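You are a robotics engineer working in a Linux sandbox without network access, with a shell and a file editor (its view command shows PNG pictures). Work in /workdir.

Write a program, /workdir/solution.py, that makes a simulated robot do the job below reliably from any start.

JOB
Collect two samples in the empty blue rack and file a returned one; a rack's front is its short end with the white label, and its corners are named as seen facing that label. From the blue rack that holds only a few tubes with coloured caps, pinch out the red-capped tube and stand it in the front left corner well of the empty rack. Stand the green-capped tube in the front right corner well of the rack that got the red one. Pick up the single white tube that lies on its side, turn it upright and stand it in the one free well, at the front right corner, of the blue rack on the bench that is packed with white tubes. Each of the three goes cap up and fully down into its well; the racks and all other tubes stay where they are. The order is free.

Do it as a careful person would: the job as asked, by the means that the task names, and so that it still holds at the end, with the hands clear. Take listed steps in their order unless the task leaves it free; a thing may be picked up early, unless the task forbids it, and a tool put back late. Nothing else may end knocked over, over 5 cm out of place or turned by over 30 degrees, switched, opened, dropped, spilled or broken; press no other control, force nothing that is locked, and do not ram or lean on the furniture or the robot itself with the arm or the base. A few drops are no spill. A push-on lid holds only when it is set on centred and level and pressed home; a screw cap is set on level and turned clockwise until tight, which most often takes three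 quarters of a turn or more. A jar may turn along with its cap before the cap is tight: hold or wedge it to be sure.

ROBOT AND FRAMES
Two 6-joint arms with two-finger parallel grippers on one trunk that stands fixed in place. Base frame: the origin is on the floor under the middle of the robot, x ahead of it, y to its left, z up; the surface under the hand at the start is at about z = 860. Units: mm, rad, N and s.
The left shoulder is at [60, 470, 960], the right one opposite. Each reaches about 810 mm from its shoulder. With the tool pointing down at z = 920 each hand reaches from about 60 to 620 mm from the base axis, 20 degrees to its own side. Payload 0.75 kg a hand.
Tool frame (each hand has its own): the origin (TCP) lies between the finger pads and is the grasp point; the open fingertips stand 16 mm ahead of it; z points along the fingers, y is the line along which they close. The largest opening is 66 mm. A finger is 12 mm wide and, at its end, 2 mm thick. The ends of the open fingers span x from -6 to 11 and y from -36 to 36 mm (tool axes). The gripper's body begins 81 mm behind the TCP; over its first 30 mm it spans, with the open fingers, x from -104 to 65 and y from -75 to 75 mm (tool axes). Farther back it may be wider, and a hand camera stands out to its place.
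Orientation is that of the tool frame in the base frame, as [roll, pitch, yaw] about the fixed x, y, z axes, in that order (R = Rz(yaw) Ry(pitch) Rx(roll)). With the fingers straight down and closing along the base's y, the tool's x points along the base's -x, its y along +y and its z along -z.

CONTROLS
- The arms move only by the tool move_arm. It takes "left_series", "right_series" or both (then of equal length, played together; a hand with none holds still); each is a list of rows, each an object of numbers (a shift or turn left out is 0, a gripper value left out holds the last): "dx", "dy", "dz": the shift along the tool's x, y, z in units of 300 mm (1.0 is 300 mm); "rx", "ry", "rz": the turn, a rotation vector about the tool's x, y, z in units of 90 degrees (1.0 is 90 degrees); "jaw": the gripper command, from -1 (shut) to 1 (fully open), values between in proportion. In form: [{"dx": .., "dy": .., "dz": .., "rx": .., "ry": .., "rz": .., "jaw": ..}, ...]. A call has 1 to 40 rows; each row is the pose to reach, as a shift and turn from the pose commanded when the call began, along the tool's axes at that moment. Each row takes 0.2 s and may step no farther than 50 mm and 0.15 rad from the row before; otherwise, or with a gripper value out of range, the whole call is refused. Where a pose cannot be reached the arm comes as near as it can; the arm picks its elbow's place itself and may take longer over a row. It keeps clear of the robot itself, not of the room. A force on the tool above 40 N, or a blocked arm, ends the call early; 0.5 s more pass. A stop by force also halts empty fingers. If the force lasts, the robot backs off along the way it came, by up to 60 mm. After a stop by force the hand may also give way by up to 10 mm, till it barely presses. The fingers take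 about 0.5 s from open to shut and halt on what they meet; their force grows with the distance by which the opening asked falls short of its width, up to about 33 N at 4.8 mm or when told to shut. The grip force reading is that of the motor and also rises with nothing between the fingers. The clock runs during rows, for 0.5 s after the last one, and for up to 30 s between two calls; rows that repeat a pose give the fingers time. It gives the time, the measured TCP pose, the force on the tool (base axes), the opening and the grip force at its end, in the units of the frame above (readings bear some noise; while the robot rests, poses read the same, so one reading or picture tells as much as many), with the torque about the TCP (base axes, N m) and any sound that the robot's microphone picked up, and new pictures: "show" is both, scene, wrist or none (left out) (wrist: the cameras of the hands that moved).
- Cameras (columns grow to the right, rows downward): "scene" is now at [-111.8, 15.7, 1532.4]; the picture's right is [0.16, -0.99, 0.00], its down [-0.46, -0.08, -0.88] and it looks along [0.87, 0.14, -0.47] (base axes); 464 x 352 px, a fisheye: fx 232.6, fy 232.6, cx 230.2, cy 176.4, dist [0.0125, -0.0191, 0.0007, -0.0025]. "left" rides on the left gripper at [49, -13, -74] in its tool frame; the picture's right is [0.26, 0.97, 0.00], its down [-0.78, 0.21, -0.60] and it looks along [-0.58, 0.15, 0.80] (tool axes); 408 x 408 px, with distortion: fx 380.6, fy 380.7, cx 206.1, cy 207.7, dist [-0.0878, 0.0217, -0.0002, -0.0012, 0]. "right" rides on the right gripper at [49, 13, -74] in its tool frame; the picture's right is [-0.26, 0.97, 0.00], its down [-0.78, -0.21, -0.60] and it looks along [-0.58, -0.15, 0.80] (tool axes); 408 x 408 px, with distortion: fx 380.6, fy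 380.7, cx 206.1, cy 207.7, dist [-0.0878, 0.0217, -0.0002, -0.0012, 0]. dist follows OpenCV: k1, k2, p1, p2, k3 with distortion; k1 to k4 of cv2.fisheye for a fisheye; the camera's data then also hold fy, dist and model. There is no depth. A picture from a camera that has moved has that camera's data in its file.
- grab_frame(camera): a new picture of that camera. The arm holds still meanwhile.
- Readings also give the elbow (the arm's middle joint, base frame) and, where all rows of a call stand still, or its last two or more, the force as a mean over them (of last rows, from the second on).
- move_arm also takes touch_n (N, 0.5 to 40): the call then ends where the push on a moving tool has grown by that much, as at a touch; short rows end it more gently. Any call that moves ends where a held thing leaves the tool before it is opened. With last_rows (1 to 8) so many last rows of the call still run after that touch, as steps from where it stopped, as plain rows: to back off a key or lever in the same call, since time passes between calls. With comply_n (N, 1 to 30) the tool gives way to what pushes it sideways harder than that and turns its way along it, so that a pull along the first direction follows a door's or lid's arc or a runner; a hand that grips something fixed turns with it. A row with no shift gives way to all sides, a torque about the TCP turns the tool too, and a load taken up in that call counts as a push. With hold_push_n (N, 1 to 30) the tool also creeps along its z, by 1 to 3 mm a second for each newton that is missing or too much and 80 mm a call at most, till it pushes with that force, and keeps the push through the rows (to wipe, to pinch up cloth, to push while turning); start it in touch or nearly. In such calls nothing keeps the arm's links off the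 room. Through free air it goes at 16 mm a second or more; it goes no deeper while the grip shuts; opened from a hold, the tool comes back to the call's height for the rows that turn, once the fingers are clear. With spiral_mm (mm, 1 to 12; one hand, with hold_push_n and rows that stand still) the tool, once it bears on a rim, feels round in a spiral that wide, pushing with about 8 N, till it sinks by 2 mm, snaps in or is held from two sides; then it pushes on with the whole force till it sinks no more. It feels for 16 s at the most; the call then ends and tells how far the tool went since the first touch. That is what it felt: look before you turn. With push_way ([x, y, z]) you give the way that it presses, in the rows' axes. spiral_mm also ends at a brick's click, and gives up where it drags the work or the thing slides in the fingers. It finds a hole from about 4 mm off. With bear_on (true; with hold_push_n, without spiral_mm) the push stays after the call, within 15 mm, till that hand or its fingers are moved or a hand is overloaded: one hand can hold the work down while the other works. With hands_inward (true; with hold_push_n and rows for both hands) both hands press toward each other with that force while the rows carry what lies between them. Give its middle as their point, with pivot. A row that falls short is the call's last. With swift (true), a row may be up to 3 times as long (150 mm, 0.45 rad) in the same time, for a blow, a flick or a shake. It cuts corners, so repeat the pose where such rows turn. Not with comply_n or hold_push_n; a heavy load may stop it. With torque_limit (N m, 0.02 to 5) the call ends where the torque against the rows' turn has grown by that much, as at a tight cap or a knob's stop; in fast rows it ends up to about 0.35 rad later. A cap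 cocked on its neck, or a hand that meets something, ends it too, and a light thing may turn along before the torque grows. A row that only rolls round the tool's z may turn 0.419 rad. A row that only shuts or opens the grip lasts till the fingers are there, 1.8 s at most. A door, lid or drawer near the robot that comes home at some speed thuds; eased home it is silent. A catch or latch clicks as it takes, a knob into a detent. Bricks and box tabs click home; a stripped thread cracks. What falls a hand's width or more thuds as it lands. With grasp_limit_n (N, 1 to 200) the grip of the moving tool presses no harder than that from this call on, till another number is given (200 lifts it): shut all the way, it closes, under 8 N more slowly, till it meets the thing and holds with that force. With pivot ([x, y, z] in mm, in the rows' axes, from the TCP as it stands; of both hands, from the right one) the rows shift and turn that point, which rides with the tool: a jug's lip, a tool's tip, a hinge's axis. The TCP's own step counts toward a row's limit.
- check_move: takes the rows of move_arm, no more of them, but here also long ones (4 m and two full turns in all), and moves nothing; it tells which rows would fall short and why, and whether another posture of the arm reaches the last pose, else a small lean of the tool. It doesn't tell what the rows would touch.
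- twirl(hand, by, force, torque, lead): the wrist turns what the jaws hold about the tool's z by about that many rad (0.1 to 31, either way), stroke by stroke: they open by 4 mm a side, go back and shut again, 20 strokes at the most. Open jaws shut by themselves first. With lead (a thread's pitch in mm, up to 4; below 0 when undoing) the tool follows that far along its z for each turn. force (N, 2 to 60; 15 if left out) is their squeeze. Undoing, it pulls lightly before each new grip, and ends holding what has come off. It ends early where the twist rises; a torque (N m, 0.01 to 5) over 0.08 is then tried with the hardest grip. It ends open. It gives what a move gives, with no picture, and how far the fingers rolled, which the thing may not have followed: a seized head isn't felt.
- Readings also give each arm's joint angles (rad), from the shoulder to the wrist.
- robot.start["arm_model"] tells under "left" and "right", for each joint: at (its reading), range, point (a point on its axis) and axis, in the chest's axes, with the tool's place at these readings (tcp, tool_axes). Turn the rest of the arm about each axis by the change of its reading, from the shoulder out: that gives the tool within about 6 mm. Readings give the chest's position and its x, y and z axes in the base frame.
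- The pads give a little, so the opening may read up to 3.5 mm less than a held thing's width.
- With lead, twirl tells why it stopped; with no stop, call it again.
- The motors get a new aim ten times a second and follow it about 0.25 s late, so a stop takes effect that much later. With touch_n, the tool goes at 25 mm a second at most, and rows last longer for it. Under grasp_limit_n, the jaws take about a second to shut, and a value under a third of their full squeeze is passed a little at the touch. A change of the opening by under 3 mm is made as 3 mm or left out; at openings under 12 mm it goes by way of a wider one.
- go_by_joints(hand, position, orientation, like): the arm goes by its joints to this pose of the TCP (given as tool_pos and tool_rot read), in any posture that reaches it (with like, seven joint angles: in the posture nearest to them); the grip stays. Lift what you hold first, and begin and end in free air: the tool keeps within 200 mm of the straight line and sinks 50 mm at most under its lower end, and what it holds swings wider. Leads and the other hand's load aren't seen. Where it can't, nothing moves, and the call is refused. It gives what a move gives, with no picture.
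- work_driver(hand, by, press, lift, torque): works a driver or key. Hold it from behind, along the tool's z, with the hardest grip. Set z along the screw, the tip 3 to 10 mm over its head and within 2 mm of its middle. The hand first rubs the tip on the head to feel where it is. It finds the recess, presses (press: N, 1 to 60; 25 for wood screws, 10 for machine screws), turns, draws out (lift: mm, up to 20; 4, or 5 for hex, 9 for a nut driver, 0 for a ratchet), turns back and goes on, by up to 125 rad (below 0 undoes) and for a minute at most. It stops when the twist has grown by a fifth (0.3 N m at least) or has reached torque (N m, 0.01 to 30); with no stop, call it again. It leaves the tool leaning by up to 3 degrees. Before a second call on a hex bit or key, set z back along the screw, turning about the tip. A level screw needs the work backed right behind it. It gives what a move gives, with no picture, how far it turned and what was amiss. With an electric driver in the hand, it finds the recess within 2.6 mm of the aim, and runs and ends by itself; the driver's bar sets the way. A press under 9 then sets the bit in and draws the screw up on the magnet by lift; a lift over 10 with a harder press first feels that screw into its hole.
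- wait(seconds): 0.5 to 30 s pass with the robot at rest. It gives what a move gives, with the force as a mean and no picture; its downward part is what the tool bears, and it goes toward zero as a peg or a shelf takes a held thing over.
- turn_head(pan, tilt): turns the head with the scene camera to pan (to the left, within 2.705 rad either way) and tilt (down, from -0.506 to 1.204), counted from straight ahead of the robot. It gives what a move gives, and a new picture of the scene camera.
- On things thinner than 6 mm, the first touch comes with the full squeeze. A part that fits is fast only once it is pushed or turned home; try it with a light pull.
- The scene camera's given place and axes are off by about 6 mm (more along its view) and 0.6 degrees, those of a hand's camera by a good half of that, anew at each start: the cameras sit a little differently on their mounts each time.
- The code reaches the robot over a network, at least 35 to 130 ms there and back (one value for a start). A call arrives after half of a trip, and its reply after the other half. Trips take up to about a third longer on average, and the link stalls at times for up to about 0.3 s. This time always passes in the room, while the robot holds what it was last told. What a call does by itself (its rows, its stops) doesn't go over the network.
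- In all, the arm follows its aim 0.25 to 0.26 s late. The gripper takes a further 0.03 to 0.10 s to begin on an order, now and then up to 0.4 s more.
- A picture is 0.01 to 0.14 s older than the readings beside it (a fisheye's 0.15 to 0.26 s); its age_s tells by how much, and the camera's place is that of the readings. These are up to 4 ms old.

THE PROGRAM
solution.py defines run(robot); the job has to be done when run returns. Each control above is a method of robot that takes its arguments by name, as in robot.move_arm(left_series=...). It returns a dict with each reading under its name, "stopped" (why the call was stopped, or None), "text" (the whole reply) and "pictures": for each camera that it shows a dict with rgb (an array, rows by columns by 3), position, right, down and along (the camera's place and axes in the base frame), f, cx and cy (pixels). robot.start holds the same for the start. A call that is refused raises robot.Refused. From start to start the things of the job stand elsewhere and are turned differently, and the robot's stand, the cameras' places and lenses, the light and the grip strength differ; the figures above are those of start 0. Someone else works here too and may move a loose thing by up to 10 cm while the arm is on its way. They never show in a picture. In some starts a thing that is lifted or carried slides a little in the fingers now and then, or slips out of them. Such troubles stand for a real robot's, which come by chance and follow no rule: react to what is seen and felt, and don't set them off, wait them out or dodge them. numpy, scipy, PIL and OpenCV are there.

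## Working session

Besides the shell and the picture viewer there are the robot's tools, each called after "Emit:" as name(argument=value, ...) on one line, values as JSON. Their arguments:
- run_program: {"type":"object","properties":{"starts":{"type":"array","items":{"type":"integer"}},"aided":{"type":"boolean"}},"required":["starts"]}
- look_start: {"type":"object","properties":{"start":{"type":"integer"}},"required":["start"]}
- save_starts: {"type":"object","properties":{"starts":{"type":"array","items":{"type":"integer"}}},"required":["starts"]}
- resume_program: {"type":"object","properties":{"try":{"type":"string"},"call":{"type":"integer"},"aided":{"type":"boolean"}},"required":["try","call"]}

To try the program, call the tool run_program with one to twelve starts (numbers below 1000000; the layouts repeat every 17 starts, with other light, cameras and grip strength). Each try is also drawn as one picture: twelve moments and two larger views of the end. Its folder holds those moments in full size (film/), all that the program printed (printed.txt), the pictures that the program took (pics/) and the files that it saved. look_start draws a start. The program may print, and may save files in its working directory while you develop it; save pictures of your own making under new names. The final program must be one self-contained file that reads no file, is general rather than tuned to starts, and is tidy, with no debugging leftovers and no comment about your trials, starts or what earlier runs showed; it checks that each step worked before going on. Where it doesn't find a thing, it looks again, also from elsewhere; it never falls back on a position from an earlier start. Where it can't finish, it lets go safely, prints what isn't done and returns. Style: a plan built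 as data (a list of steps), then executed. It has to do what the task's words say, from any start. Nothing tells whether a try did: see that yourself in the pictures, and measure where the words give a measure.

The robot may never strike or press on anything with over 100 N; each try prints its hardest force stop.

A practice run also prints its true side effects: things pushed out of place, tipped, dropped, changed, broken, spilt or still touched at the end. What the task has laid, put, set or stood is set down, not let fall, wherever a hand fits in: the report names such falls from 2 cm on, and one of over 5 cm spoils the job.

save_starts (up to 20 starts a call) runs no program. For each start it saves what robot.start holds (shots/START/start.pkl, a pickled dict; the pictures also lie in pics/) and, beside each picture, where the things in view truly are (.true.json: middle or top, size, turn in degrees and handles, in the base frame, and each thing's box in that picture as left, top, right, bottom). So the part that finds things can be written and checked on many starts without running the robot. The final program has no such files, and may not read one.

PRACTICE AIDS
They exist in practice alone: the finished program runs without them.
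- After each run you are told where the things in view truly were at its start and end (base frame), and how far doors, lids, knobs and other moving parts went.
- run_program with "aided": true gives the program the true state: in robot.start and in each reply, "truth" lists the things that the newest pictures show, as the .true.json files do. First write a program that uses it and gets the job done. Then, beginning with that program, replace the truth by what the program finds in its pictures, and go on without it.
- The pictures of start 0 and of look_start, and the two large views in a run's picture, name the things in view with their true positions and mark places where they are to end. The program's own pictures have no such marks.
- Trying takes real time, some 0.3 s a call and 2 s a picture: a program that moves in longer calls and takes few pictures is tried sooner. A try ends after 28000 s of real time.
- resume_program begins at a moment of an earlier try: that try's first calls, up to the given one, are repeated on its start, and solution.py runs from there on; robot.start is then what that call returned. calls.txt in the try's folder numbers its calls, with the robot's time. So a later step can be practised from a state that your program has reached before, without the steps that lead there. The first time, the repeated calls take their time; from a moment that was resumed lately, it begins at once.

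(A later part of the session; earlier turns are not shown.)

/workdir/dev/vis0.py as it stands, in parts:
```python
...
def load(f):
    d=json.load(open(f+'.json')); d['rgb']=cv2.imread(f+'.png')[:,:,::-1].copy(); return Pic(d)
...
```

```bash
cd /workdir; cat src/b_vision.py; cat dev/base.py dev/kin0.py dev/util.py dev/mont.py
```

```text
# ---------------------------------------------------------------- pictures

class Picture:
    """A hand camera's picture, with the arm's readings at that moment."""

    def __init__(self, data, reading, joints, opening):
        self.rgb = np.asarray(data["rgb"], np.float32)
        self.grey = cv2.cvtColor(self.rgb, cv2.COLOR_RGB2GRAY)
        self.matrix = np.array([[data["f"], 0, data["cx"]], [0, data.get("fy", data["f"]), data["cy"]], [0, 0, 1]])
        self.dist = np.array(data.get("dist", np.zeros(5)), float)
        axes = Rotation.from_matrix(np.array([data["right"], data["down"], data["along"]], float).T).as_matrix()
        self.given_mount = inverse(reading) @ pose(axes, data["position"])
        self.reading, self.joints, self.opening = reading, joints, opening

    def project(self, camera, points):
        local = carry(inverse(camera), points)
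        depth = np.maximum(local[..., 2], 1e-3)
        x, y = np.clip(local[..., 0] / depth, -2, 2), np.clip(local[..., 1] / depth, -2, 2)
        k1, k2, p1, p2, k3 = self.dist
        r2 = np.minimum(x * x + y * y, 1.5)
        gain = 1 + r2 * (k1 + r2 * (k2 + r2 * k3))
        bent = np.stack([x * gain + 2 * p1 * x * y + p2 * (r2 + 2 * x * x),
                         y * gain + p1 * (r2 + 2 * y * y) + 2 * p2 * x * y], -1)
        return bent * np.diag(self.matrix)[:2] + self.matrix[:2, 2]

    def inside(self, pixels, margin=1):
        return ((pixels > margin) & (pixels < np.array(self.grey.shape[::-1]) - 1 - margin)).all(-1)

    def rays(self, camera, pixels):
        flat = cv2.undistortPoints(np.asarray(pixels, float).reshape(-1, 1, 2), self.matrix, self.dist)[:, 0]
        return unit(np.c_[flat, np.ones(len(flat))] @ camera[:3, :3].T)

    def on_plane(self, camera, pixels, height):
        rays = self.rays(camera, pixels)
        return camera[:3, 3] + rays * ((height - camera[2, 3]) / np.minimum(rays[:, 2:], -0.05))

    def plan(self, camera, box, grain, height, image=None):
        """The picture as seen from straight above on a level plane, and where that is inside the picture."""
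        x, y = np.meshgrid(np.arange(box[0], box[1] + 1e-6, grain), np.arange(box[2], box[3] + 1e-6, grain))
        pixels = self.project(camera, np.stack([x, y, np.full_like(x, height)], -1)).astype(np.float32)
        image = self.grey if image is None else image
        return cv2.remap(image, pixels[..., 0], pixels[..., 1], cv2.INTER_LINEAR), self.inside(pixels)


def sample(image, pixels):
    """Grey or colour values at the pixels; NaN outside the picture."""
    if image.ndim == 3:
        return np.stack([sample(image[..., k], pixels) for k in range(3)], -1)
    return map_coordinates(image, [pixels[..., 1], pixels[..., 0]], order=1, cval=np.nan)


def blurred(image, sigma):
    return cv2.GaussianBlur(image, (0, 0), sigma)


def softened(residuals, scale):
    """Residuals whose squares grow only slowly beyond the scale, so that outliers count little."""
    return np.sign(residuals) * scale * np.sqrt(np.log1p((residuals / scale) ** 2))


# ---------------------------------------------------------------- the camera's seat on the gripper

def finger_edges(picture, mount):
    """Pixels along the outlines of both fingertips, with the outward normals there."""
    points, ways, sides = [], [], []
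    for side in (-1, 1):
        corners = (FINGER_OUTLINE + [0, picture.opening / 2, 0]) * [1, side, 1]
        for start, end, count in zip(corners, corners[1:], (14, 7, 14)):
            points.append(start + np.linspace(0.1, 0.9, count)[:, None] * (end - start))
            ways.append(np.tile(end - start, (count, 1)))
            sides += [side] * count
    points, ways = np.vstack(points), np.vstack(ways)
    pixels = picture.project(mount, points)
    along = unit(picture.project(mount, points + 0.01 * ways) - pixels)
    return pixels, np.array(sides)[:, None] * np.c_[along[:, 1], -along[:, 0]]


def fit_mount(pictures):
    """The camera's true pose in the tool frame, from the dark fingers' outlines at several openings."""
    given = pictures[0].given_mount
    greys = [blurred(picture.rgb.mean(2), 0.8) for picture in pictures]
    logs = [np.log(blurred(grey, 1.2) + 8) for grey in greys]

    def mount(step):
        return nudged(given, step, given[:3, 3])

    def contrast(shift):
        total = 0.0
        for picture, image in zip(pictures, logs):
            pixels, normals = finger_edges(picture, shifted(given, given[:3, :3] @ shift))
            step = sample(image, pixels + 3 * normals) - sample(image, pixels - 3 * normals)
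            total += np.nansum(np.clip(step, -0.3, 0.3))
        return total

    span = np.arange(-9, 9.1, 1.5)
    shift = np.array(max(product(span, span, (-7, -3.5, 0, 3.5, 7)), key=contrast))
    shift = minimize(lambda s: -contrast(s), shift, method="Nelder-Mead",
                     options=dict(xatol=0.1, fatol=0.1, initial_simplex=shift + np.vstack([np.zeros(3), np.eye(3)]))).x
    step = np.r_[given[:3, :3] @ shift, 0, 0, 0]
    for reach in (4.0, 2.5, 2.0):
        offsets = np.arange(-reach, reach + 0.01, 0.2)
        found = []
        for picture, grey in zip(pictures, greys):
            pixels, normals = finger_edges(picture, mount(step))
            across = pixels[:, None] + offsets[:, None] * normals[:, None]
            slope = np.nan_to_num(sample(grey, across + normals[:, None]) - sample(grey, across - normals[:, None]))
            best = slope.argmax(1)
            found.append((pixels + offsets[best, None] * normals,
                          (slope.max(1) > 3) & (best > 0) & (best < len(offsets) - 1)))

        def residuals(step):
            errors = []
            for picture, (edge, seen) in zip(pictures, found):
                pixels, normals = finger_edges(picture, mount(step))
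                errors.append(((pixels - edge) * normals).sum(1) * seen / 0.6)
            return np.r_[softened(np.concatenate(errors), 1.0), step[:3] / 3, step[3:] / 0.004]

        step = least_squares(residuals, step, x_scale=[1] * 3 + [0.01] * 3, method="lm").x
    return mount(step), float(np.mean([seen.mean() for _, seen in found]))


# ---------------------------------------------------------------- racks in pictures

@dataclass
class Sighting:
    """A rack in a picture: the camera's pose in the rack's frame."""
    picture: Picture
    camera: np.ndarray
    marks: int
    margin: float


def correlate(image, template):
    border = len(template) // 2
    padded = cv2.copyMakeBorder(image, border, border, border, border, cv2.BORDER_REPLICATE)
    return cv2.matchTemplate(padded, template.astype(np.float32), cv2.TM_CCOEFF_NORMED)


def mark_scores(picture, camera, box, grain, packed):
    """How much each point of a plan view looks like a cap's socket (packed rack) or a crossing of well walls."""
    plan, valid = picture.plan(camera, box, grain, CAP_Z if packed else 0.0)
    plan = blurred(plan, 0.3 / grain)
    half = int(round(3.6 / grain))
    x, y = np.meshgrid(*[np.arange(-half, half + 1) * grain] * 2)
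    if packed:
        radius = np.hypot(x, y)
        scores = correlate(plan, np.clip((radius - 1.3) / 0.9, 0, 1) * np.clip((5 - radius) / 2, 0.3, 1))
    else:
        wall, kernel = np.exp(-x * x / 0.7), np.ones((1, int(2.8 / grain) | 1), np.uint8)
        along = correlate(cv2.morphologyEx(plan, cv2.MORPH_TOPHAT, kernel), wall)
        across = correlate(cv2.morphologyEx(plan, cv2.MORPH_TOPHAT, kernel.T), wall.T)
        scores = np.sqrt(np.maximum(along, 0) * np.maximum(across, 0))
    whole = cv2.erode(valid.astype(np.uint8), np.ones((2 * half - 1,) * 2, np.uint8), borderValue=0) > 0
    return scores * whole


def find_marks(picture, camera, box, grain, packed):
    scores = mark_scores(picture, camera, box, grain, packed)
    peaks = cv2.dilate(scores, np.ones((int(5 / grain) | 1,) * 2, np.uint8))
    r, c = np.nonzero((scores > (0.5 if packed else 0.42)) & (scores >= peaks))
    top = scores[r, c]

    def vertex(before, after):
        return 0.5 * (after - before) / (2 * top - before - after + 1e-9)

    x = box[0] + (c + vertex(scores[r, c - 1], scores[r, c + 1])) * grain
    y = box[2] + (r + vertex(scores[r - 1, c], scores[r + 1, c])) * grain
    return np.c_[x, y], top


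def grow_lattices(points, scores, least, seeds=25):
    """Groups of points that lie on a nearly square lattice of the wells' pitch, as (points, lattice indices)."""
    if len(points) < least:
        return []
    tree, used, lattices = cKDTree(points), np.zeros(len(points), bool), []
    sites = np.array(list(product(range(-12, 13), repeat=2)), float)
    for seed in np.argsort(-scores):
        arms = points - points[seed]
        lengths = np.linalg.norm(arms, axis=1)
        near = np.nonzero(np.abs(lengths / PITCH - 1.02) < 0.22)[0]
        pairs = [(scores[a] + scores[b], a, b) for a in near for b in near
                 if arms[a, 0] * arms[b, 1] - arms[a, 1] * arms[b, 0] > 0.97 * lengths[a] * lengths[b]]
        if used[seed] or not pairs:
            continue
        members, indices = np.array([seed, *max(pairs)[1:]]), np.array([[0, 0], [1, 0], [0, 1.0]])
        for reach in (1.6, 2.3, 3.2, 4.5, 6.5, 9, 14):
            trial = sites[np.linalg.norm(sites, axis=1) <= reach]
            wide = len(members) >= 14 and np.ptp(indices, axis=0).min() >= 3
            warp = cv2.findHomography(indices, points[members])[0] if wide else None
            if warp is None:
                affine = np.linalg.lstsq(np.c_[indices, np.ones(len(indices))], points[members], rcond=None)[0]
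                expected = np.c_[trial, np.ones(len(trial))] @ affine
            else:
                expected = cv2.perspectiveTransform(trial[None], warp)[0]
            gaps, nearest = tree.query(expected)
            if (gaps < 1.2).sum() < 3:
                break
            members, indices = nearest[gaps < 1.2], trial[gaps < 1.2]
        linked = (np.abs(indices[:, None] - indices).max(-1) == 1).sum(1) >= 2
        used[members] = True
        if linked.sum() >= least and np.ptp(indices[linked], axis=0).min() >= 1:
            lattices.append((points[members[linked]], indices[linked]))
        seeds -= 1
        if not seeds:
            break
    return sorted(lattices, key=lambda lattice: -len(lattice[0]))


def lattice_yaw(points, indices):
    affine = np.linalg.lstsq(np.c_[indices, np.ones(len(indices))], points, rcond=None)[0]
    return heading(affine[0] + [affine[1, 1], -affine[1, 0]])


def resect(picture, camera, seen, true, height, tilt_spread):
    """The camera pose at which the marks seen at these plan positions come to lie at their true ones."""
    pixels = picture.project(camera, np.c_[seen, np.full(len(seen), height)])
    points = np.c_[true, np.full(len(true), height)]
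    middle = points.mean(0)

    def residuals(step):
        errors = (picture.project(nudged(camera, step, middle), points) - pixels).ravel() / 0.3
        return np.r_[softened(errors, 1.5), step[:3] / 30, step[3:5] / tilt_spread, step[5] / 0.2]

    start = np.r_[(true - seen).mean(0), 0, 0, 0, 0]
    return nudged(camera, least_squares(residuals, start, x_scale=[1] * 3 + [0.01] * 3, method="lm").x, middle)


def extent_scores(picture, camera, packed, reach):
    """How well the rack's extent fits the picture if it is moved by whole wells, up to reach each way."""
    grain, per_cell = 0.5, 18
    columns, rows = COLUMNS + 2 * reach, ROWS + 2 * reach
    box = (-columns * PITCH / 2, columns * PITCH / 2 - grain, -rows * PITCH / 2, rows * PITCH / 2 - grain)
    height = CAP_Z if packed else 0.0
    light, valid = picture.plan(camera, box, grain, height, picture.rgb.max(2))
    light = light * valid

    def evidence(strength, brightness):
        typical = max(np.median(np.sort(strength.ravel())[-12:]), 0.05)
        lit = brightness > 0.4 * np.median(brightness[strength > 0.6 * typical].tolist() or [255])
        return (np.clip(strength / (0.6 * typical), 0, 1) - 0.55) * lit

    def window_sums(values, shape):
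        return cv2.matchTemplate(values.astype(np.float32), np.ones(shape, np.float32), cv2.TM_CCORR)

    if packed:
        scores = cv2.dilate(mark_scores(picture, camera, box, grain, True), np.ones((3, 3), np.uint8))
        centres = np.s_[per_cell // 2::per_cell, per_cell // 2::per_cell]
        return 2 * window_sums(evidence(scores[centres] - 0.3, cv2.blur(light, (13, 13))[centres]), (ROWS, COLUMNS))
    plan = picture.plan(camera, box, grain, height)[0]
    total = 0
    for flip, shape in ((False, (ROWS, COLUMNS - 1)), (True, (COLUMNS, ROWS - 1))):
        grey, bright, whole = (cv2.blur(image.T.copy() if flip else image, (1, 11))[per_cell // 2::per_cell]
                               for image in (plan, light, valid.astype(np.float32)))
        lines = np.arange(per_cell, grey.shape[1], per_cell)
        crest = np.maximum.reduce([grey[:, lines + k] for k in (-1, 0, 1)])
        ridge = (crest - np.maximum(grey[:, lines - 4], grey[:, lines + 4])) / (crest + 20)
        seen = np.minimum(whole[:, lines - 4], whole[:, lines + 4]) > 0.99
        sums = window_sums(evidence(ridge * seen, bright[:, lines] * seen), shape)
        total = total + (sums.T if flip else sums)
    return total


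def settle_rack(picture, camera, lattice, packed, trust, tilt_spread, any_way=False):
    """Refines a lattice into a Sighting. The camera's pose is in a frame that lies roughly along the lattice;
    trust tells how much it is believed that the rack lies at that frame's origin."""
    points, indices = lattice
    height, phase = (CAP_Z, PITCH / 2) if packed else (0.0, 0.0)
    quarter = np.round(lattice_yaw(points, indices) / (np.pi / 2)) * np.pi / 2
    true = np.round(indices @ turn(UP * quarter)[:2, :2].T) * PITCH + phase
    true += PITCH * np.round((points - true).mean(0) / PITCH)
    expected = -(points - true).mean(0)
    camera = resect(picture, camera, points, true, height, tilt_spread)
    reach, options = 7, []
    steps = np.arange(-reach, reach + 1) * PITCH
    for yaw in (0, np.pi / 2) if any_way else (0,):
        turned = level(0, 0, 0, yaw) @ camera
        scores = extent_scores(picture, turned, packed, reach)
        scores -= trust * np.hypot(steps - expected[0], (steps - expected[1])[:, None]) / PITCH
        for flat in np.argsort(-scores.ravel())[:2]:
            row, column = np.unravel_index(flat, scores.shape)
            options.append((scores[row, column], shifted(turned, [-steps[column], -steps[row], 0])))
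    options.sort(key=lambda option: -option[0])
    camera, half = options[0][1], np.array([COLUMNS, ROWS]) * PITCH / 2
    for _ in range(2):
        seen, _ = find_marks(picture, camera, (-half[0] - 2, half[0] + 2, -half[1] - 2, half[1] + 2), 0.3, packed)
        true = np.round((seen - phase) / PITCH) * PITCH + phase
        good = (np.linalg.norm(seen - true, axis=1) < 0.9) & (np.abs(true) < half - 1).all(1)
        if good.sum() < 5:
            return None
        camera = resect(picture, camera, seen[good], true[good], height, tilt_spread)
    return Sighting(picture, camera, int(good.sum()), float(options[0][0] - options[1][0]))


def whiteness(picture, camera, points, height):
    """Red over blue around these plan positions: high on white tubes, low on a blue rack."""
    around = np.concatenate([points + offset for offset in ((2.6, 0), (-2.6, 0), (0, 2.6), (0, -2.6))])
    colour = np.nanmean(sample(picture.rgb, picture.project(camera, np.c_[around, np.full(len(around), height)])), 0)
    return colour[0] / (colour[2] + 1)


def lattices_of_kind(picture, camera, box, grain, packed, least):
    lattices = grow_lattices(*find_marks(picture, camera, box, grain, packed), least)
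    return [lattice for lattice in lattices
            if (whiteness(picture, camera, lattice[0], CAP_Z if packed else 0.0) > 0.52) == packed]


def track_rack(picture, camera, packed, trust=1.0, tilt_spread=0.05):
    """Finds a rack near where it is expected; camera is the expected pose in the rack's frame."""
    for lattice in lattices_of_kind(picture, camera, (-55, 55, -72, 72), 0.4, packed, 6)[:2]:
        if abs(wrapped(4 * lattice_yaw(*lattice))) < 1.2:
            return settle_rack(picture, camera, lattice, packed, trust, tilt_spread)
    return None


def search_racks(picture, camera):
    """All racks that a picture shows, as (packed, Sighting), not yet told front from back."""
    size = np.array(picture.grey.shape[::-1]) - 1.0
    middle = picture.on_plane(camera, [size / 2], RACK_Z)[0]
    reach = float(np.clip(0.8 * np.linalg.norm(middle - camera[:3, 3]), 100, 270))
    candidates = []
    for packed, yaw in [(True, 0.0)] + [(False, k * np.pi / 12) for k in range(6)]:
        frame = level(*middle, yaw)
        for points, indices in lattices_of_kind(picture, inverse(frame) @ camera, (-reach, reach) * 2, 0.6, packed, 14):
            own = level(*points.mean(0), 0, lattice_yaw(points, indices))
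            local = carry(inverse(own), np.c_[points, np.zeros(len(points))])[:, :2]
            candidates.append((packed, frame @ own, (local, indices)))
    found, taken = [], []
    for packed, frame, lattice in sorted(candidates, key=lambda candidate: -len(candidate[2][0])):
        if all(np.linalg.norm(frame[:2, 3] - other) > 60 for other in taken):
            taken.append(frame[:2, 3])
            sighting = settle_rack(picture, inverse(frame) @ camera, lattice, packed, 0.05, 0.05, any_way=True)
            if sighting and sighting.marks >= 14:
                found.append((packed, sighting))
    return found


import numpy as np, cv2, pickle, time
from scipy.spatial.transform import Rotation as Rot

def rpy(a): return Rot.from_euler('xyz', a).as_matrix()
def rv(v): return Rot.from_rotvec(v).as_matrix()
def torv(R): return Rot.from_matrix(R).as_rotvec()
DOWN = np.diag([-1., 1., -1.])
def Rz(a): return rv([0, 0, a])
def lean(az, th, flip=False):
    R = Rz(az) @ rv([0, -th, 0]) @ DOWN
    return R @ Rz(np.pi) if flip else R
LOG = []
class A:
    def __init__(s, robot, side):
        s.r = robot; s.side = side; s.last = robot.start
        s.p = np.array(robot.start[side + '_tool_pos'], float); s.R = rpy(robot.start[side + '_tool_rot'])
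    def meas(s):
        return np.array(s.last[s.side + '_tool_pos'], float), rpy(s.last[s.side + '_tool_rot'])
    def go(s, p, R=None, jaw=None, step=30, show='none', hold=0, tag='', **kw):
        R = s.R if R is None else R
        p = np.array(p, float)
        d = s.R.T @ (p - s.p); w = torv(s.R.T @ R)
        n = int(max(1, np.ceil(np.linalg.norm(d) / step), np.ceil(np.linalg.norm(w) / 0.12)))
        rows = []
        for i in list(range(1, n + 1)) + [n] * hold:
            a = d * i / n / 300; b = w * i / n / (np.pi / 2)
            row = dict(dx=a[0], dy=a[1], dz=a[2], rx=b[0], ry=b[1], rz=b[2])
            row = {k: float(v) for k, v in row.items()}
            if jaw is not None: row['jaw'] = jaw
            rows.append(row)
        if show != 'none': kw['show'] = show
        s.last = s.r.move_arm(**{s.side + '_series': rows}, **kw)
        s.p, s.R = p, R
        LOG.append(dict(tag=tag, side=s.side, cmd=(p.copy(), R.copy()), reply=s.last))
        mp, mR = s.meas()
        print(tag, s.side, 't', s.last['time_s'], 'cmd', p.round(1), 'err', (mp - p).round(1), np.degrees(torv(mR @ R.T)).round(2), 'F', s.last[s.side + '_wrist_force'], 'w', s.last[s.side + '_width'], s.last[s.side + '_gripper_force'], 'q', s.last[s.side + '_joint angles'], s.last['stopped'])
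        return s.last
def truth(rep, name):
    for t in rep['truth']:
        if t['name'] == name: return t
def save():
    pickle.dump(LOG, open('log.pkl', 'wb'))
J6=[0,1,3,4,5,6]
def pose(R=None,p=(0,0,0)):
    T=np.eye(4)
    if R is not None: T[:3,:3]=R
    T[:3,3]=p; return T
def inv(T): return pose(T[:3,:3].T,-T[:3,:3].T@T[:3,3])
class Kin:
    def __init__(s,start,side):
        m=start['arm_model'][side]; c=np.array(start['chest position'],float)
        s.at=np.array(m['at'])[J6]; s.pt=np.array(m['point'])[J6]+c; ax=np.array(m['axis'])[J6]; s.ax=ax/np.linalg.norm(ax,axis=1)[:,None]
        s.range=np.array(m['range'])[J6]
        s.T0=pose(Rot.from_matrix(np.array(m['tool_axes']).T).as_matrix(),np.array(m['tcp'])+c)
    def fk(s,q,jac=False):
        T=np.eye(4); A=[];P=[]
        for a,p,d in zip(s.ax,s.pt,q-s.at):
            A.append(T[:3,:3]@a);P.append(T[:3,:3]@p+T[:3,3])
            R=rv(a*d); T=T@pose(R,p-R@p)
        T=T@s.T0
        if not jac: return T
        A=np.array(A);P=np.array(P)
        return T,np.vstack([np.cross(A,T[:3,3]-P).T,A.T])
    def ik(s,T,q):
        q=q.copy()
        for _ in range(60):
            F,J=s.fk(q,True); e=np.r_[T[:3,3]-F[:3,3],200*torv(T[:3,:3]@F[:3,:3].T)]
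            if np.abs(e).max()<1e-3: break
            J[3:]*=200
            d=np.linalg.solve(J.T@J+np.eye(6)*1.0,J.T@e); q+=d*min(1,0.3/np.abs(d).max())
        return q
import sys,os,json,pickle,glob,time
sys.path.insert(0,'/workdir/dev')
from mont import mont
for f in sorted(glob.glob('/workdir/src/[a-y]_*.py')): exec(compile(open(f).read(),f,'exec'))
np.set_printoptions(suppress=True,precision=2,linewidth=200)
def mkpic(r,side):
    M=pose(Rotation.from_euler('xyz',r[side+'_tool_rot']).as_matrix(),r[side+'_tool_pos'])
    return Picture(r['pictures'][side],M,np.delete(r[side+'_joint angles'],2),r[side+'_width'])
def bgr(p,gamma=1): return np.ascontiguousarray((255*(p.rgb[:,:,::-1]/255)**gamma).astype(np.uint8))
def draw_rack(a,p,cam,col=(0,255,0),h=0):
    P=p.project(cam,np.array([[-36,-54,h],[36,-54,h],[36,54,h],[-36,54,h]]))
    cv2.polylines(a,[np.round(P*8).astype(np.int32)],True,col,1,cv2.LINE_AA,3); cv2.line(a,tuple(P[0].astype(int)),tuple(P[1].astype(int)),(0,0,255),1)
def true_racks(s):
    th={t['name']:t for t in json.load(open(f'/workdir/shots/{s%17}/pics/000_scene.true.json'))['things']}
    a=np.array(th['empty rack well a1']['top'][:2]);h=np.array(th['empty rack well h1']['top'][:2]);u=unit(h-a);c=(a+h)/2+49.5*np.array([-u[1],u[0]])
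    f=np.array(th['full rack well h1']['top'][:2])+[49.5,31.5]; f=np.round((f-[370,-170])/50)*50+[370,-170]
    return dict(empty=level(*c,885,np.radians(th['empty rack well a1']['yaw'])),packed=level(*f,885,-np.pi/2),source=level(*(f+[150,170]),885,-np.pi/2))
import sys,cv2,numpy as np,glob
def mont(ims,out,cols=3,scale=1.0,labels=None):
    o=[]
    for i,im in enumerate(ims):
        if scale!=1: im=cv2.resize(im,None,fx=scale,fy=scale,interpolation=cv2.INTER_CUBIC)
        im=np.ascontiguousarray(im)
        if labels: cv2.putText(im,labels[i],(3,14),0,0.5,(0,255,255),1)
        o.append(im)
    h=max(i.shape[0] for i in o); w=max(i.shape[1] for i in o)
    rows=(len(o)+cols-1)//cols
    M=np.zeros((rows*h,cols*w,3),np.uint8)
    for i,im in enumerate(o): M[i//cols*h:i//cols*h+im.shape[0],i%cols*w:i%cols*w+im.shape[1]]=im
    cv2.imwrite(out,M)
if __name__=='__main__':
    d=sys.argv[1]; cols=int(sys.argv[2]); sc=float(sys.argv[3])
    fs=[sorted(glob.glob(f'{d}/pics/{a}*.png'))[0] for a in sys.argv[4:]]
    mont([cv2.imread(f)[::-1,::-1] if 'scene' not in f else cv2.imread(f) for f in fs],'dev/m.png',cols,sc,[f.split('/')[-1] for f in fs])
```

View /workdir/start0/pics/000_scene.png

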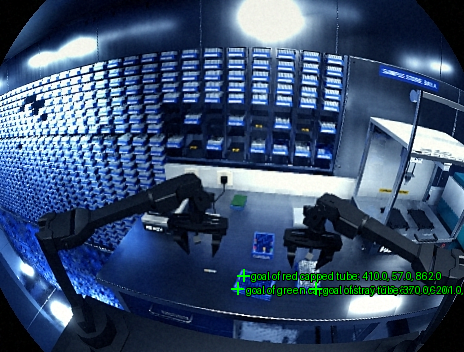

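```bash
cd /workdir; cat dev/e5.py; cat dev/e3.py; ls runs/003_start0/pics runs/008_start1/pics | head -80; python3 -c "
import json
for t in json.load(open('shots/0/pics/000_scene.true.json'))['things']: print(t)
"; cat runs/008_start1/printed.txt | cut -c1-250 | head -30
```

```text
import io,contextlib
def run(robot):
  with contextlib.redirect_stdout(io.StringIO()):
    L = A(robot, 'left'); Rr = A(robot, 'right')
    L.go([430, 280, 1000], lean(np.radians(-25),np.radians(12)))
    Rr.go([480, -330, 1000], lean(np.radians(20),np.radians(12)))
    for a in (L,Rr):
        for j in (1,0.5,0,-0.4,-0.7):
            a.go(a.p,jaw=j,hold=3,show='wrist',tag='f')
    save()
import io,contextlib
def goq(a,K,q,**kw):
    T=K.fk(q); return a.go(T[:3,3],T[:3,:3],**kw)
def run(robot):
  with contextlib.redirect_stdout(io.StringIO()):
    L = A(robot, 'left'); Rr = A(robot, 'right'); K=Kin(robot.start,'left')
    az = np.arctan2(20 - 470, 400 - 60)
    L.go([395, 10, 960], lean(az,np.radians(15)), tag='first')
    q0=K.ik(pose(L.R,L.p),np.array(L.last['left_joint angles'])[J6])
    for k in range(6): goq(L,K,q0,tag='still')
    for k in list(range(0,30))+list(range(30,-1,-1)):
        q=q0.copy(); q[4]+=k*1.0/1000
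        goq(L,K,q,tag=f'j4 {k}')
    p=L.p.copy()
    for k in range(0,30):
        L.go(p+np.array([np.cos(az),np.sin(az),0])*0.3*k,tag=f'rad {k}')
    save()
runs/003_start0/pics:
000_left.json
000_left.png
000_right.json
000_right.png
000_scene.json
000_scene.png
002_left.json
002_left.png
003_left.json
003_left.png
006_left.json
006_left.png
007_left.json
007_left.png
008_left.json
008_left.png
009_left.json
009_left.png
011_left.json
011_left.png
012_left.json
012_left.png
013_left.json
013_left.png
016_right.json
016_right.png
017_right.json
017_right.png
018_right.json
018_right.png

runs/008_start1/pics:
000_left.json
000_left.png
000_right.json
000_right.png
000_scene.json
000_scene.png
003_left.json
003_left.png
005_left.json
005_left.png
006_left.json
006_left.png
007_left.json
007_left.png
008_left.json
008_left.png
010_right.json
010_right.png
011_right.json
011_right.png
012_right.json
012_right.png
013_right.json
013_right.png
015_right.json
015_right.png
{'name': 'empty rack well a1', 'top': [410.0, 57.0, 862.0], 'size': [8.0, 8.0], 'yaw': 170.0}
{'name': 'green capped tube', 'centre': [520.0, -31.0, 881.0], 'size': [8.0, 8.0, 38.0], 'yaw': -90.0, 'tilt': 0, 'foot_top_z': [862.0, 900.0]}
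{'name': 'empty rack well h1', 'top': [348.0, 68.0, 862.0], 'size': [8.0, 8.0], 'yaw': 170.0}
{'name': 'stray tube', 'centre': [410.0, 179.0, 864.0], 'size': [8.0, 8.0, 42.0], 'yaw': -90.0, 'tilt': 89, 'foot_top_z': [859.0, 868.0]}
{'name': 'full rack well h1', 'top': [370.0, -201.0, 862.0], 'size': [8.0, 8.0], 'yaw': -90.0}
{'name': 'sample tube', 'centre': [371.0, -139.0, 883.0], 'size': [8.0, 8.0, 42.0], 'yaw': 135.0, 'tilt': 0, 'foot_top_z': [862.0, 904.0]}
{'name': 'sample tube', 'centre': [371.0, -148.0, 883.0], 'size': [8.0, 8.0, 42.0], 'yaw': 90.0, 'tilt': 0, 'foot_top_z': [862.0, 904.0]}
{'name': 'sample tube', 'centre': [380.0, -138.0, 883.0], 'size': [8.0, 8.0, 42.0], 'yaw': 180.0, 'tilt': 0, 'foot_top_z': [862.0, 904.0]}
{'name': 'sample tube', 'centre': [370.0, -157.0, 883.0], 'size': [8.0, 8.0, 42.0], 'yaw': 0.0, 'tilt': 0, 'foot_top_z': [862.0, 904.0]}
{'name': 'sample tube', 'centre': [379.0, -148.0, 883.0], 'size': [8.0, 8.0, 42.0], 'yaw': 45.0, 'tilt': 0, 'foot_top_z': [862.0, 904.0]}
{'name': 'sample tube', 'centre': [371.0, -166.0, 883.0], 'size': [8.0, 8.0, 42.0], 'yaw': 135.0, 'tilt': 0, 'foot_top_z': [862.0, 904.0]}
{'name': 'sample tube', 'centre': [388.0, -138.0, 883.0], 'size': [8.0, 8.0, 42.0], 'yaw': -90.0, 'tilt': 0, 'foot_top_z': [862.0, 904.0]}
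{'name': 'sample tube', 'centre': [379.0, -157.0, 883.0], 'size': [8.0, 8.0, 42.0], 'yaw': 45.0, 'tilt': 0, 'foot_top_z': [862.0, 904.0]}
{'name': 'sample tube', 'centre': [388.0, -147.0, 883.0], 'size': [8.0, 8.0, 42.0], 'yaw': -45.0, 'tilt': 0, 'foot_top_z': [862.0, 904.0]}
{'name': 'sample tube', 'centre': [380.0, -166.0, 883.0], 'size': [8.0, 8.0, 42.0], 'yaw': 135.0, 'tilt': 0, 'foot_top_z': [862.0, 904.0]}
{'name': 'sample tube', 'centre': [370.0, -175.0, 883.0], 'size': [8.0, 8.0, 42.0], 'yaw': 0.0, 'tilt': 0, 'foot_top_z': [862.0, 904.0]}
```

```bash
cd /workdir; python3 dev/mont.py runs/003_start0 4 0.9 002 003 006 007 008 009 011 012 013 016 017 018; cat dev/e1.py; cat runs/003_start0/printed.txt | cut -c1-200 | head -24
```

```text
def run(robot):
    print(type(robot.start.get('truth')), str(robot.start.get('truth'))[:300])
    L = A(robot, 'left'); Rr = A(robot, 'right')
    Rr.go([330, -260, 1060], show='none')
    L.go([410, 179, 960], show='wrist', tag='stray100')
    L.go([410, 179, 905], show='wrist', tag='stray40', jaw=-0.3)
    L.go([410, 179, 1000], jaw=1)
    L.go([385, 20, 1000], show='wrist', tag='empty high')
    L.go([390, 20, 940], show='wrist', tag='empty low')
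    L.go([410, 57, 925], show='wrist', tag='empty a1', jaw=-1)
    az = np.arctan2(20 - 470, 520 - 60)
    L.go([480, 40, 1000], lean(az, np.radians(25)), show='wrist', tag='src high', jaw=1)
    L.go([520, 32, 945], lean(az, np.radians(25)), show='wrist', tag='src low', jaw=-0.3)
    L.go([480, 40, 1000], lean(0, np.radians(25)), show='wrist', tag='src high', jaw=1)
    L.go([520, 10, 945], lean(0, np.radians(30)), show='wrist', tag='src low', jaw=1)
    L.go([330, 220, 1060], DOWN)
    Rr.go([380, -190, 1000], show='wrist', tag='full high')
    Rr.go([370, -201, 940], show='wrist', tag='full low', jaw=-0.5)
    Rr.go([370, -201, 940], lean(np.radians(45), np.radians(25)), show='wrist', tag='full low', jaw=-0.5)
    p = Rr.p.copy()
    for ax in range(3):
        for k in [1, 2, 3, 4, 5, 6, 5, 4, 3, 2, 1, 0]:
            Rr.go(p + np.eye(3)[ax] * k, tag='step')
    print(Rr.last['text'])
    print(Rr.last.keys())
    save()
<class 'list'> [{'name': 'empty rack well a1', 'top': [410.0, 57.0, 862.0], 'size': [8.0, 8.0], 'yaw': 170.0}, {'name': 'green capped tube', 'centre': [520.0, -31.0, 881.0], 'size': [8.0, 8.0, 38.0], 
 right t 1.6 cmd [ 330. -260. 1060.] err [ 0.8  1.9 -3.9] [-0.17  0.52 -0.06] F [10.1, 9.0, 5.1] w 66.1 0.0 q [0.665, -0.038, 0.0, 1.63, -0.002, 1.569, 0.663] None
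stray100 left t 3.3 cmd [410. 179. 960.] err [-2.6  0.6  2.1] [ 0.    0.29 -0.  ] F [-13.9, 11.0, -2.8] w 66.1 0.1 q [0.696, 0.36, 0.0, 1.405, 0.002, 1.391, 0.693] None
stray40 left t 4.3 cmd [410. 179. 905.] err [ 1.2 -2.6  8.5] [-0.58 -0.29  0.  ] F [2.2, -2.0, 6.3] w 23.0 0.1 q [0.695, 0.41, 0.0, 1.492, 0.003, 1.239, 0.691] None
 left t 5.7 cmd [ 410.  179. 1000.] err [ -1.5  -0.6 -16.6] [ 0.8   1.49 -0.02] F [-0.7, 0.5, -8.6] w 66.1 0.0 q [0.696, 0.372, 0.0, 1.314, 0.003, 1.496, 0.691] None
empty high left t 7.7 cmd [ 385.   20. 1000.] err [0.9 2.3 2.6] [-0.4  -0.29 -0.11] F [-9.8, 15.1, -4.7] w 66.1 0.0 q [0.941, 0.915, 0.0, 0.295, 0.0, 1.937, 0.939] None
empty low left t 8.9 cmd [390.  20. 940.] err [ -0.9   0.7 -17.7] [ 1.66  1.2  -0.03] F [21.8, -31.9, 2.8] w 66.1 0.0 q [0.939, 0.862, 0.0, 0.668, 0.0, 1.658, 0.935] None
empty a1 left t 9.9 cmd [410.  57. 925.] err [ -1.9  -1.2 -16.7] [1.61 1.2  0.03] F [20.3, -25.6, 1.2] w 0.0 22.5 q [0.873, 0.768, 0.0, 0.892, -0.002, 1.527, 0.871] None
src high left t 12.1 cmd [ 480.   40. 1000.] err [  0.   -2.  -18.7] [1.63 1.24 0.12] F [21.4, -24.0, 4.3] w 66.1 0.0 q [0.805, 0.628, 0.0, 0.949, -0.017, 1.162, 0.035] None
src low left t 13.3 cmd [520.  32. 945.] err [-1.8  1.2  1.4] [ 0.47  0.53 -0.08] F [-20.5, 18.4, -3.4] w 23.0 0.1 q [0.759, 0.766, 0.0, 0.826, 0.007, 1.126, -0.016] None
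src high left t 15.2 cmd [ 480.   40. 1000.] err [ 0.8  0.6 -2. ] [ 0.19  0.42 -0.23] F [-16.7, 22.1, -7.9] w 65.5 0.0 q [0.904, 0.759, 0.0, 0.668, -0.337, 1.447, 0.895] None
src low left t 16.4 cmd [520.  10. 945.] err [-1.4  0.2  1.1] [-0.18  0.44  0.1 ] F [-10.7, 14.6, -1.0] w 65.5 0.0 q [0.906, 1.059, 0.0, 0.293, -0.401, 1.461, 0.887] None
 left t 19.2 cmd [ 330.  220. 1060.] err [ 3.6 -4.7 -5.6] [ 0.21  0.11 -0.21] F [11.3, -11.8, 3.9] w 65.5 0.1 q [0.75, 0.051, 0.0, 1.529, -0.002, 1.567, 0.745] None
full high right t 20.6 cmd [ 380. -190. 1000.] err [-1.8 -2.8  2.4] [ 0.29  0.   -0.  ] F [-9.8, -10.4, -4.7] w 66.1 0.0 q [0.717, 0.227, 0.0, 1.468, 0.002, 1.456, 0.716] None
full low right t 21.7 cmd [ 370. -201.  940.] err [0.8 2.8 7.3] [ 0.81 -0.51  0.07] F [2.6, 2.2, 5.0] w 16.8 0.1 q [0.719, 0.229, 0.0, 1.651, 0.0, 1.257, 0.716] None
full low right t 23.9 cmd [ 370. -201.  940.] err [-0.3  0.8 -5.3] [-0.49  0.91 -0.14] F [11.2, 10.7, -0.7] w 16.8 0.1 q [0.698, 0.019, 0.0, 2.042, 0.063, 0.665, -0.126] None
step right t 24.7 cmd [ 371. -201.  940.] err [-1.   0.4 -5.1] [-0.41  0.83 -0.08] F [7.9, 8.6, -0.1] w 16.8 0.0 q [0.696, 0.019, 0.0, 2.044, 0.066, 0.661, -0.131] None
step right t 25.4 cmd [ 372. -201.  940.] err [-1.7  0.3 -4.8] [-0.41  0.83 -0.14] F [2.2, 3.3, -2.6] w 16.8 0.0 q [0.695, 0.019, 0.0, 2.044, 0.066, 0.661, -0.133] None
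step right t 26.2 cmd [ 373. -201.  940.] err [-2.4  0.  -4.7] [-0.37  0.79 -0.14] F [2.0, 3.6, -2.2] w 16.8 0.2 q [0.693, 0.017, 0.0, 2.044, 0.068, 0.661, -0.134] None
step right t 27.0 cmd [ 374. -201.  940.] err [-2.8 -0.6 -4.8] [-0.37  0.79 -0.14] F [-2.4, -1.5, -4.1] w 16.8 0.0 q [0.691, 0.017, 0.0, 2.044, 0.07, 0.661, -0.138] None
step right t 27.8 cmd [ 375. -201.  940.] err [-3.  -1.  -4.4] [-0.33  0.67 -0.22] F [-2.3, 0.2, -4.6] w 16.8 0.0 q [0.688, 0.017, 0.0, 2.042, 0.072, 0.661, -0.141] None
step right t 28.5 cmd [ 376. -201.  940.] err [-3.1 -1.2 -3.8] [-0.25  0.59 -0.11] F [-6.0, -3.8, -4.5] w 16.8 0.0 q [0.686, 0.017, 0.0, 2.04, 0.072, 0.661, -0.145] None
step right t 29.3 cmd [ 375. -201.  940.] err [-1.8 -1.1 -3.6] [-0.25  0.59 -0.11] F [-2.0, -1.4, -3.0] w 16.8 0.0 q [0.686, 0.017, 0.0, 2.04, 0.073, 0.661, -0.145] None
step right t 30.1 cmd [ 374. -201.  940.] err [-0.7 -1.1 -3.5] [-0.25  0.59 -0.11] F [1.1, 1.2, -4.1] w 16.8 0.0 q [0.686, 0.017, 0.0, 2.04, 0.073, 0.661, -0.145] None
```

View /workdir/dev/m.png

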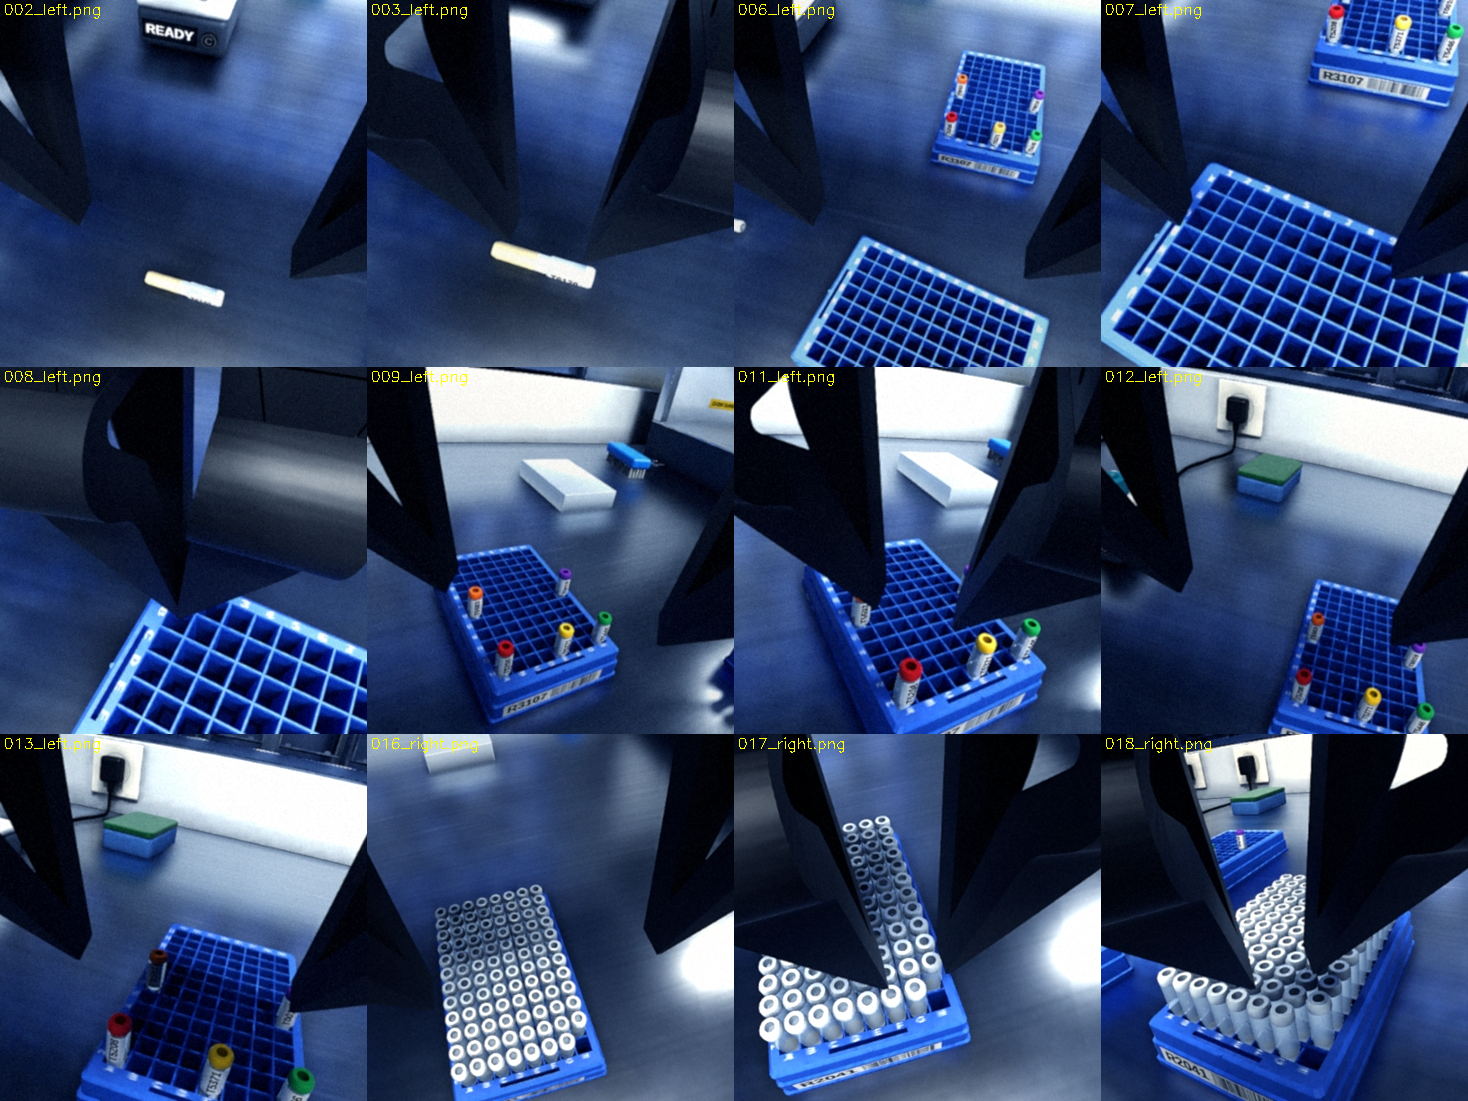

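```bash
cd /workdir; python3 - <<'E'
import pickle,numpy as np
s=pickle.load(open('shots/0/start.pkl','rb'))
print([k for k in s.keys()])
for side in ('left','right'):
    for k,v in s['arm_model'][side].items(): print(side,k,v)
print({k:v for k,v in s['pictures']['left'].items() if k!='rgb'})
print(s['text'][:1500])
E
cat dev/t8.py; cat dev/e4.py
```

```text
['stopped', 'text', 'time_s', 'left_tool_pos', 'left_tool_rot', 'left_wrist_force', 'left_wrist_torque', 'left_width', 'left_gripper_force', 'left_joint angles', 'left_elbow', 'right_tool_pos', 'right_tool_rot', 'right_wrist_force', 'right_wrist_torque', 'right_width', 'right_gripper_force', 'right_joint angles', 'right_elbow', 'chest position', 'chest axes', 'head pan, tilt', 'pictures', 'arm_model']
left at [0.87546, 0.12479, 0.0, 1.36205, 0.00087, 1.66609, 0.87354]
left range [[-3.05433, 3.05433], [-1.81514, 1.22173], [0.0, 0.0], [0.03491, 3.10669], [-3.05433, 3.05433], [-1.8326, 2.19911], [-3.05433, 3.05433]]
left point [[60.0, 470.0, -48.0], [60.0, 470.0, 0.0], [60.0, 470.0, 0.0], [121.8, 395.9, 290.2], [249.5, 242.9, 307.0], [313.3, 166.4, 315.4], [312.5, 167.3, 210.7]]
left axis [[0.0, 0.0, -1.0], [0.7678, 0.6407, 0.0], [0.0, 0.0, 0.0], [0.7678, 0.6407, 0.0], [-0.6384, 0.7651, -0.0839], [0.7679, 0.6406, -0.0009], [0.008, -0.0081, 0.9999]]
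left slides [False, False, False, False, False, False, False]
left tcp [311.8, 168.0, 115.7]
left tool_axes [[-1.0, 0.0011, 0.0072], [0.0011, 1.0, 0.0081], [-0.0072, 0.0081, -0.9999]]
right at [0.90652, 0.2913, 0.0, 1.21213, -0.00209, 1.64934, 0.9053]
right range [[-3.05433, 3.05433], [-1.81514, 1.22173], [0.0, 0.0], [0.03491, 3.10669], [-3.05433, 3.05433], [-1.8326, 2.19911], [-3.05433, 3.05433]]
right point [[60.0, -470.0, -48.1], [60.0, -470.0, 0.0], [60.0, -470.0, 0.0], [148.3, -357.3, 270.3], [271.3, -200.1, 283.7], [332.8, -121.6, 290.5], [332.3, -122.6, 185.7]]
right axis [[0.0, 0.0, 1.0], [-0.7873, 0.6165, 0.0], [0.0, 0.0, 0.0], [-0.7873, 0.6165, 0.0], [0.6151, 0.7856, 0.0674], [-0.7873, 0.6166, -0.0021], [-0.0052, -0.0101, -0.9999]]
right slides [False, False, False, False, False, False, False]
right tcp [331.9, -123.6, 90.7]
right tool_axes [[-1.0, -0.0002, 0.0044], [-0.0002, 1.0, -0.0101], [-0.0044, -0.0101, -0.9999]]
{'position': array([ 264.6,  155.6, 1148.9]), 'right': array([-0.253 ,  0.9674,  0.009 ]), 'down': array([0.7802, 0.1986, 0.5932]), 'along': array([ 0.572,  0.157, -0.805]), 'f': 380.6, 'cx': 206.1, 'cy': 207.7, 'fy': 380.7, 'dist': array([-0.0878,  0.0217, -0.0002, -0.0012,  0.    ]), 'model': 'radial', 'age_s': 0.039}
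time_s: 0.0
left_tool_pos: [311.7, 168.1, 1075.7]
left_tool_rot: [3.133, -0.007, 3.14]
left_wrist_force: [-0.1, -0.1, -0.1]
left_wrist_torque: [0.01, 0.01, -0.01]
left_width: 66.1
left_gripper_force: 0.0
left_joint angles: [0.876, 0.126, 0.0, 1.361, 0.002, 1.667, 0.874]
left_elbow: [122.1, 395.7, 1250.0]
right_tool_pos: [332.0, -123.5, 1050.7]
right_tool_rot: [-3.131, -0.005, 3.142]
right_wrist_force: [0.5, 0.3, 0.5]
right_wrist_torque: [0.03, 0.02, 0.02]
right_width: 66.1
right_gripper_force: 0.0
right_joint angles: [0.906, 0.291, 0.0, 1.211, -0.002, 1.649, 0.906]
right_elbow: [148.1, -356.8, 1230.0]
chest position: [-0.1, -0.0, 960.0]
chest axes: [[1.0, 0.0, 0.0], [0.0, 1.0, 0.0], [0.0, 0.0, 1.0]]
head pan, tilt: [0.162, 0.485]
exec(open('/workdir/dev/util.py').read())
ims=[]
for s in range(0,37):
    st=pickle.load(open(f'shots/{s}/start.pkl','rb')); TR=true_racks(s); out=[]
    for side in('left','right'):
        p=mkpic(st,side); cam=p.reading@p.given_mount; t0=time.time(); F=search_racks(p,cam); a=bgr(p)
        for packed,g in F:
            W=cam@inverse(g.camera); n=min(TR,key=lambda k:np.linalg.norm(TR[k][:2,3]-W[:2,3]))
            out.append(f'{side[0]}:{n[:3]}{"" if packed==(n=="packed") else "!!"} n{g.marks} m{g.margin:.0f} d{np.linalg.norm(TR[n][:2,3]-W[:2,3]):.0f} y{np.degrees(wrapped(2*(heading(W[:,0])-heading(TR[n][:,0]))))/2:.0f}')
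            draw_rack(a,p,g.camera,h=19*packed)
        ims.append(a[::-1,::-1])
    print(s,out,round(time.time()-t0,1))
mont(ims[:20],'dev/m.png',5,0.8)
import io,contextlib
def goq(a,K,q,tag):
    T=K.fk(q); like=[float(x) for x in np.insert(q,2,0)]
    a.last=a.r.go_by_joints(hand=a.side,position=[float(x) for x in T[:3,3]],orientation=[float(x) for x in Rot.from_matrix(T[:3,:3]).as_euler('xyz')],like=like)
    a.p=T[:3,3];a.R=T[:3,:3]
    LOG.append(dict(tag=tag, side=a.side, cmd=(a.p.copy(), a.R.copy()), reply=a.last))
def run(robot):
    L = A(robot, 'left'); Rr = A(robot, 'right'); K=Kin(robot.start,'left')
    az = np.arctan2(20 - 470, 400 - 60)
    L.go([395, 10, 960], lean(az,np.radians(15)), tag='first')
    q0=K.ik(pose(L.R,L.p),np.array(L.last['left_joint angles'])[J6])
    for k in range(2): goq(L,K,q0,tag='still')
    print(L.last['text'][:100])
    for k in list(range(0,30,2))+list(range(30,-1,-2)):
        q=q0.copy(); q[4]+=k*1.0/1000
        goq(L,K,q,tag=f'j4 {k}')
    for k in range(0,32,4):
        q=q0.copy(); q[5]+=k*1.0/1000
        goq(L,K,q,tag=f'j5 {k}')
    print(L.last['time_s'])
    save()
```

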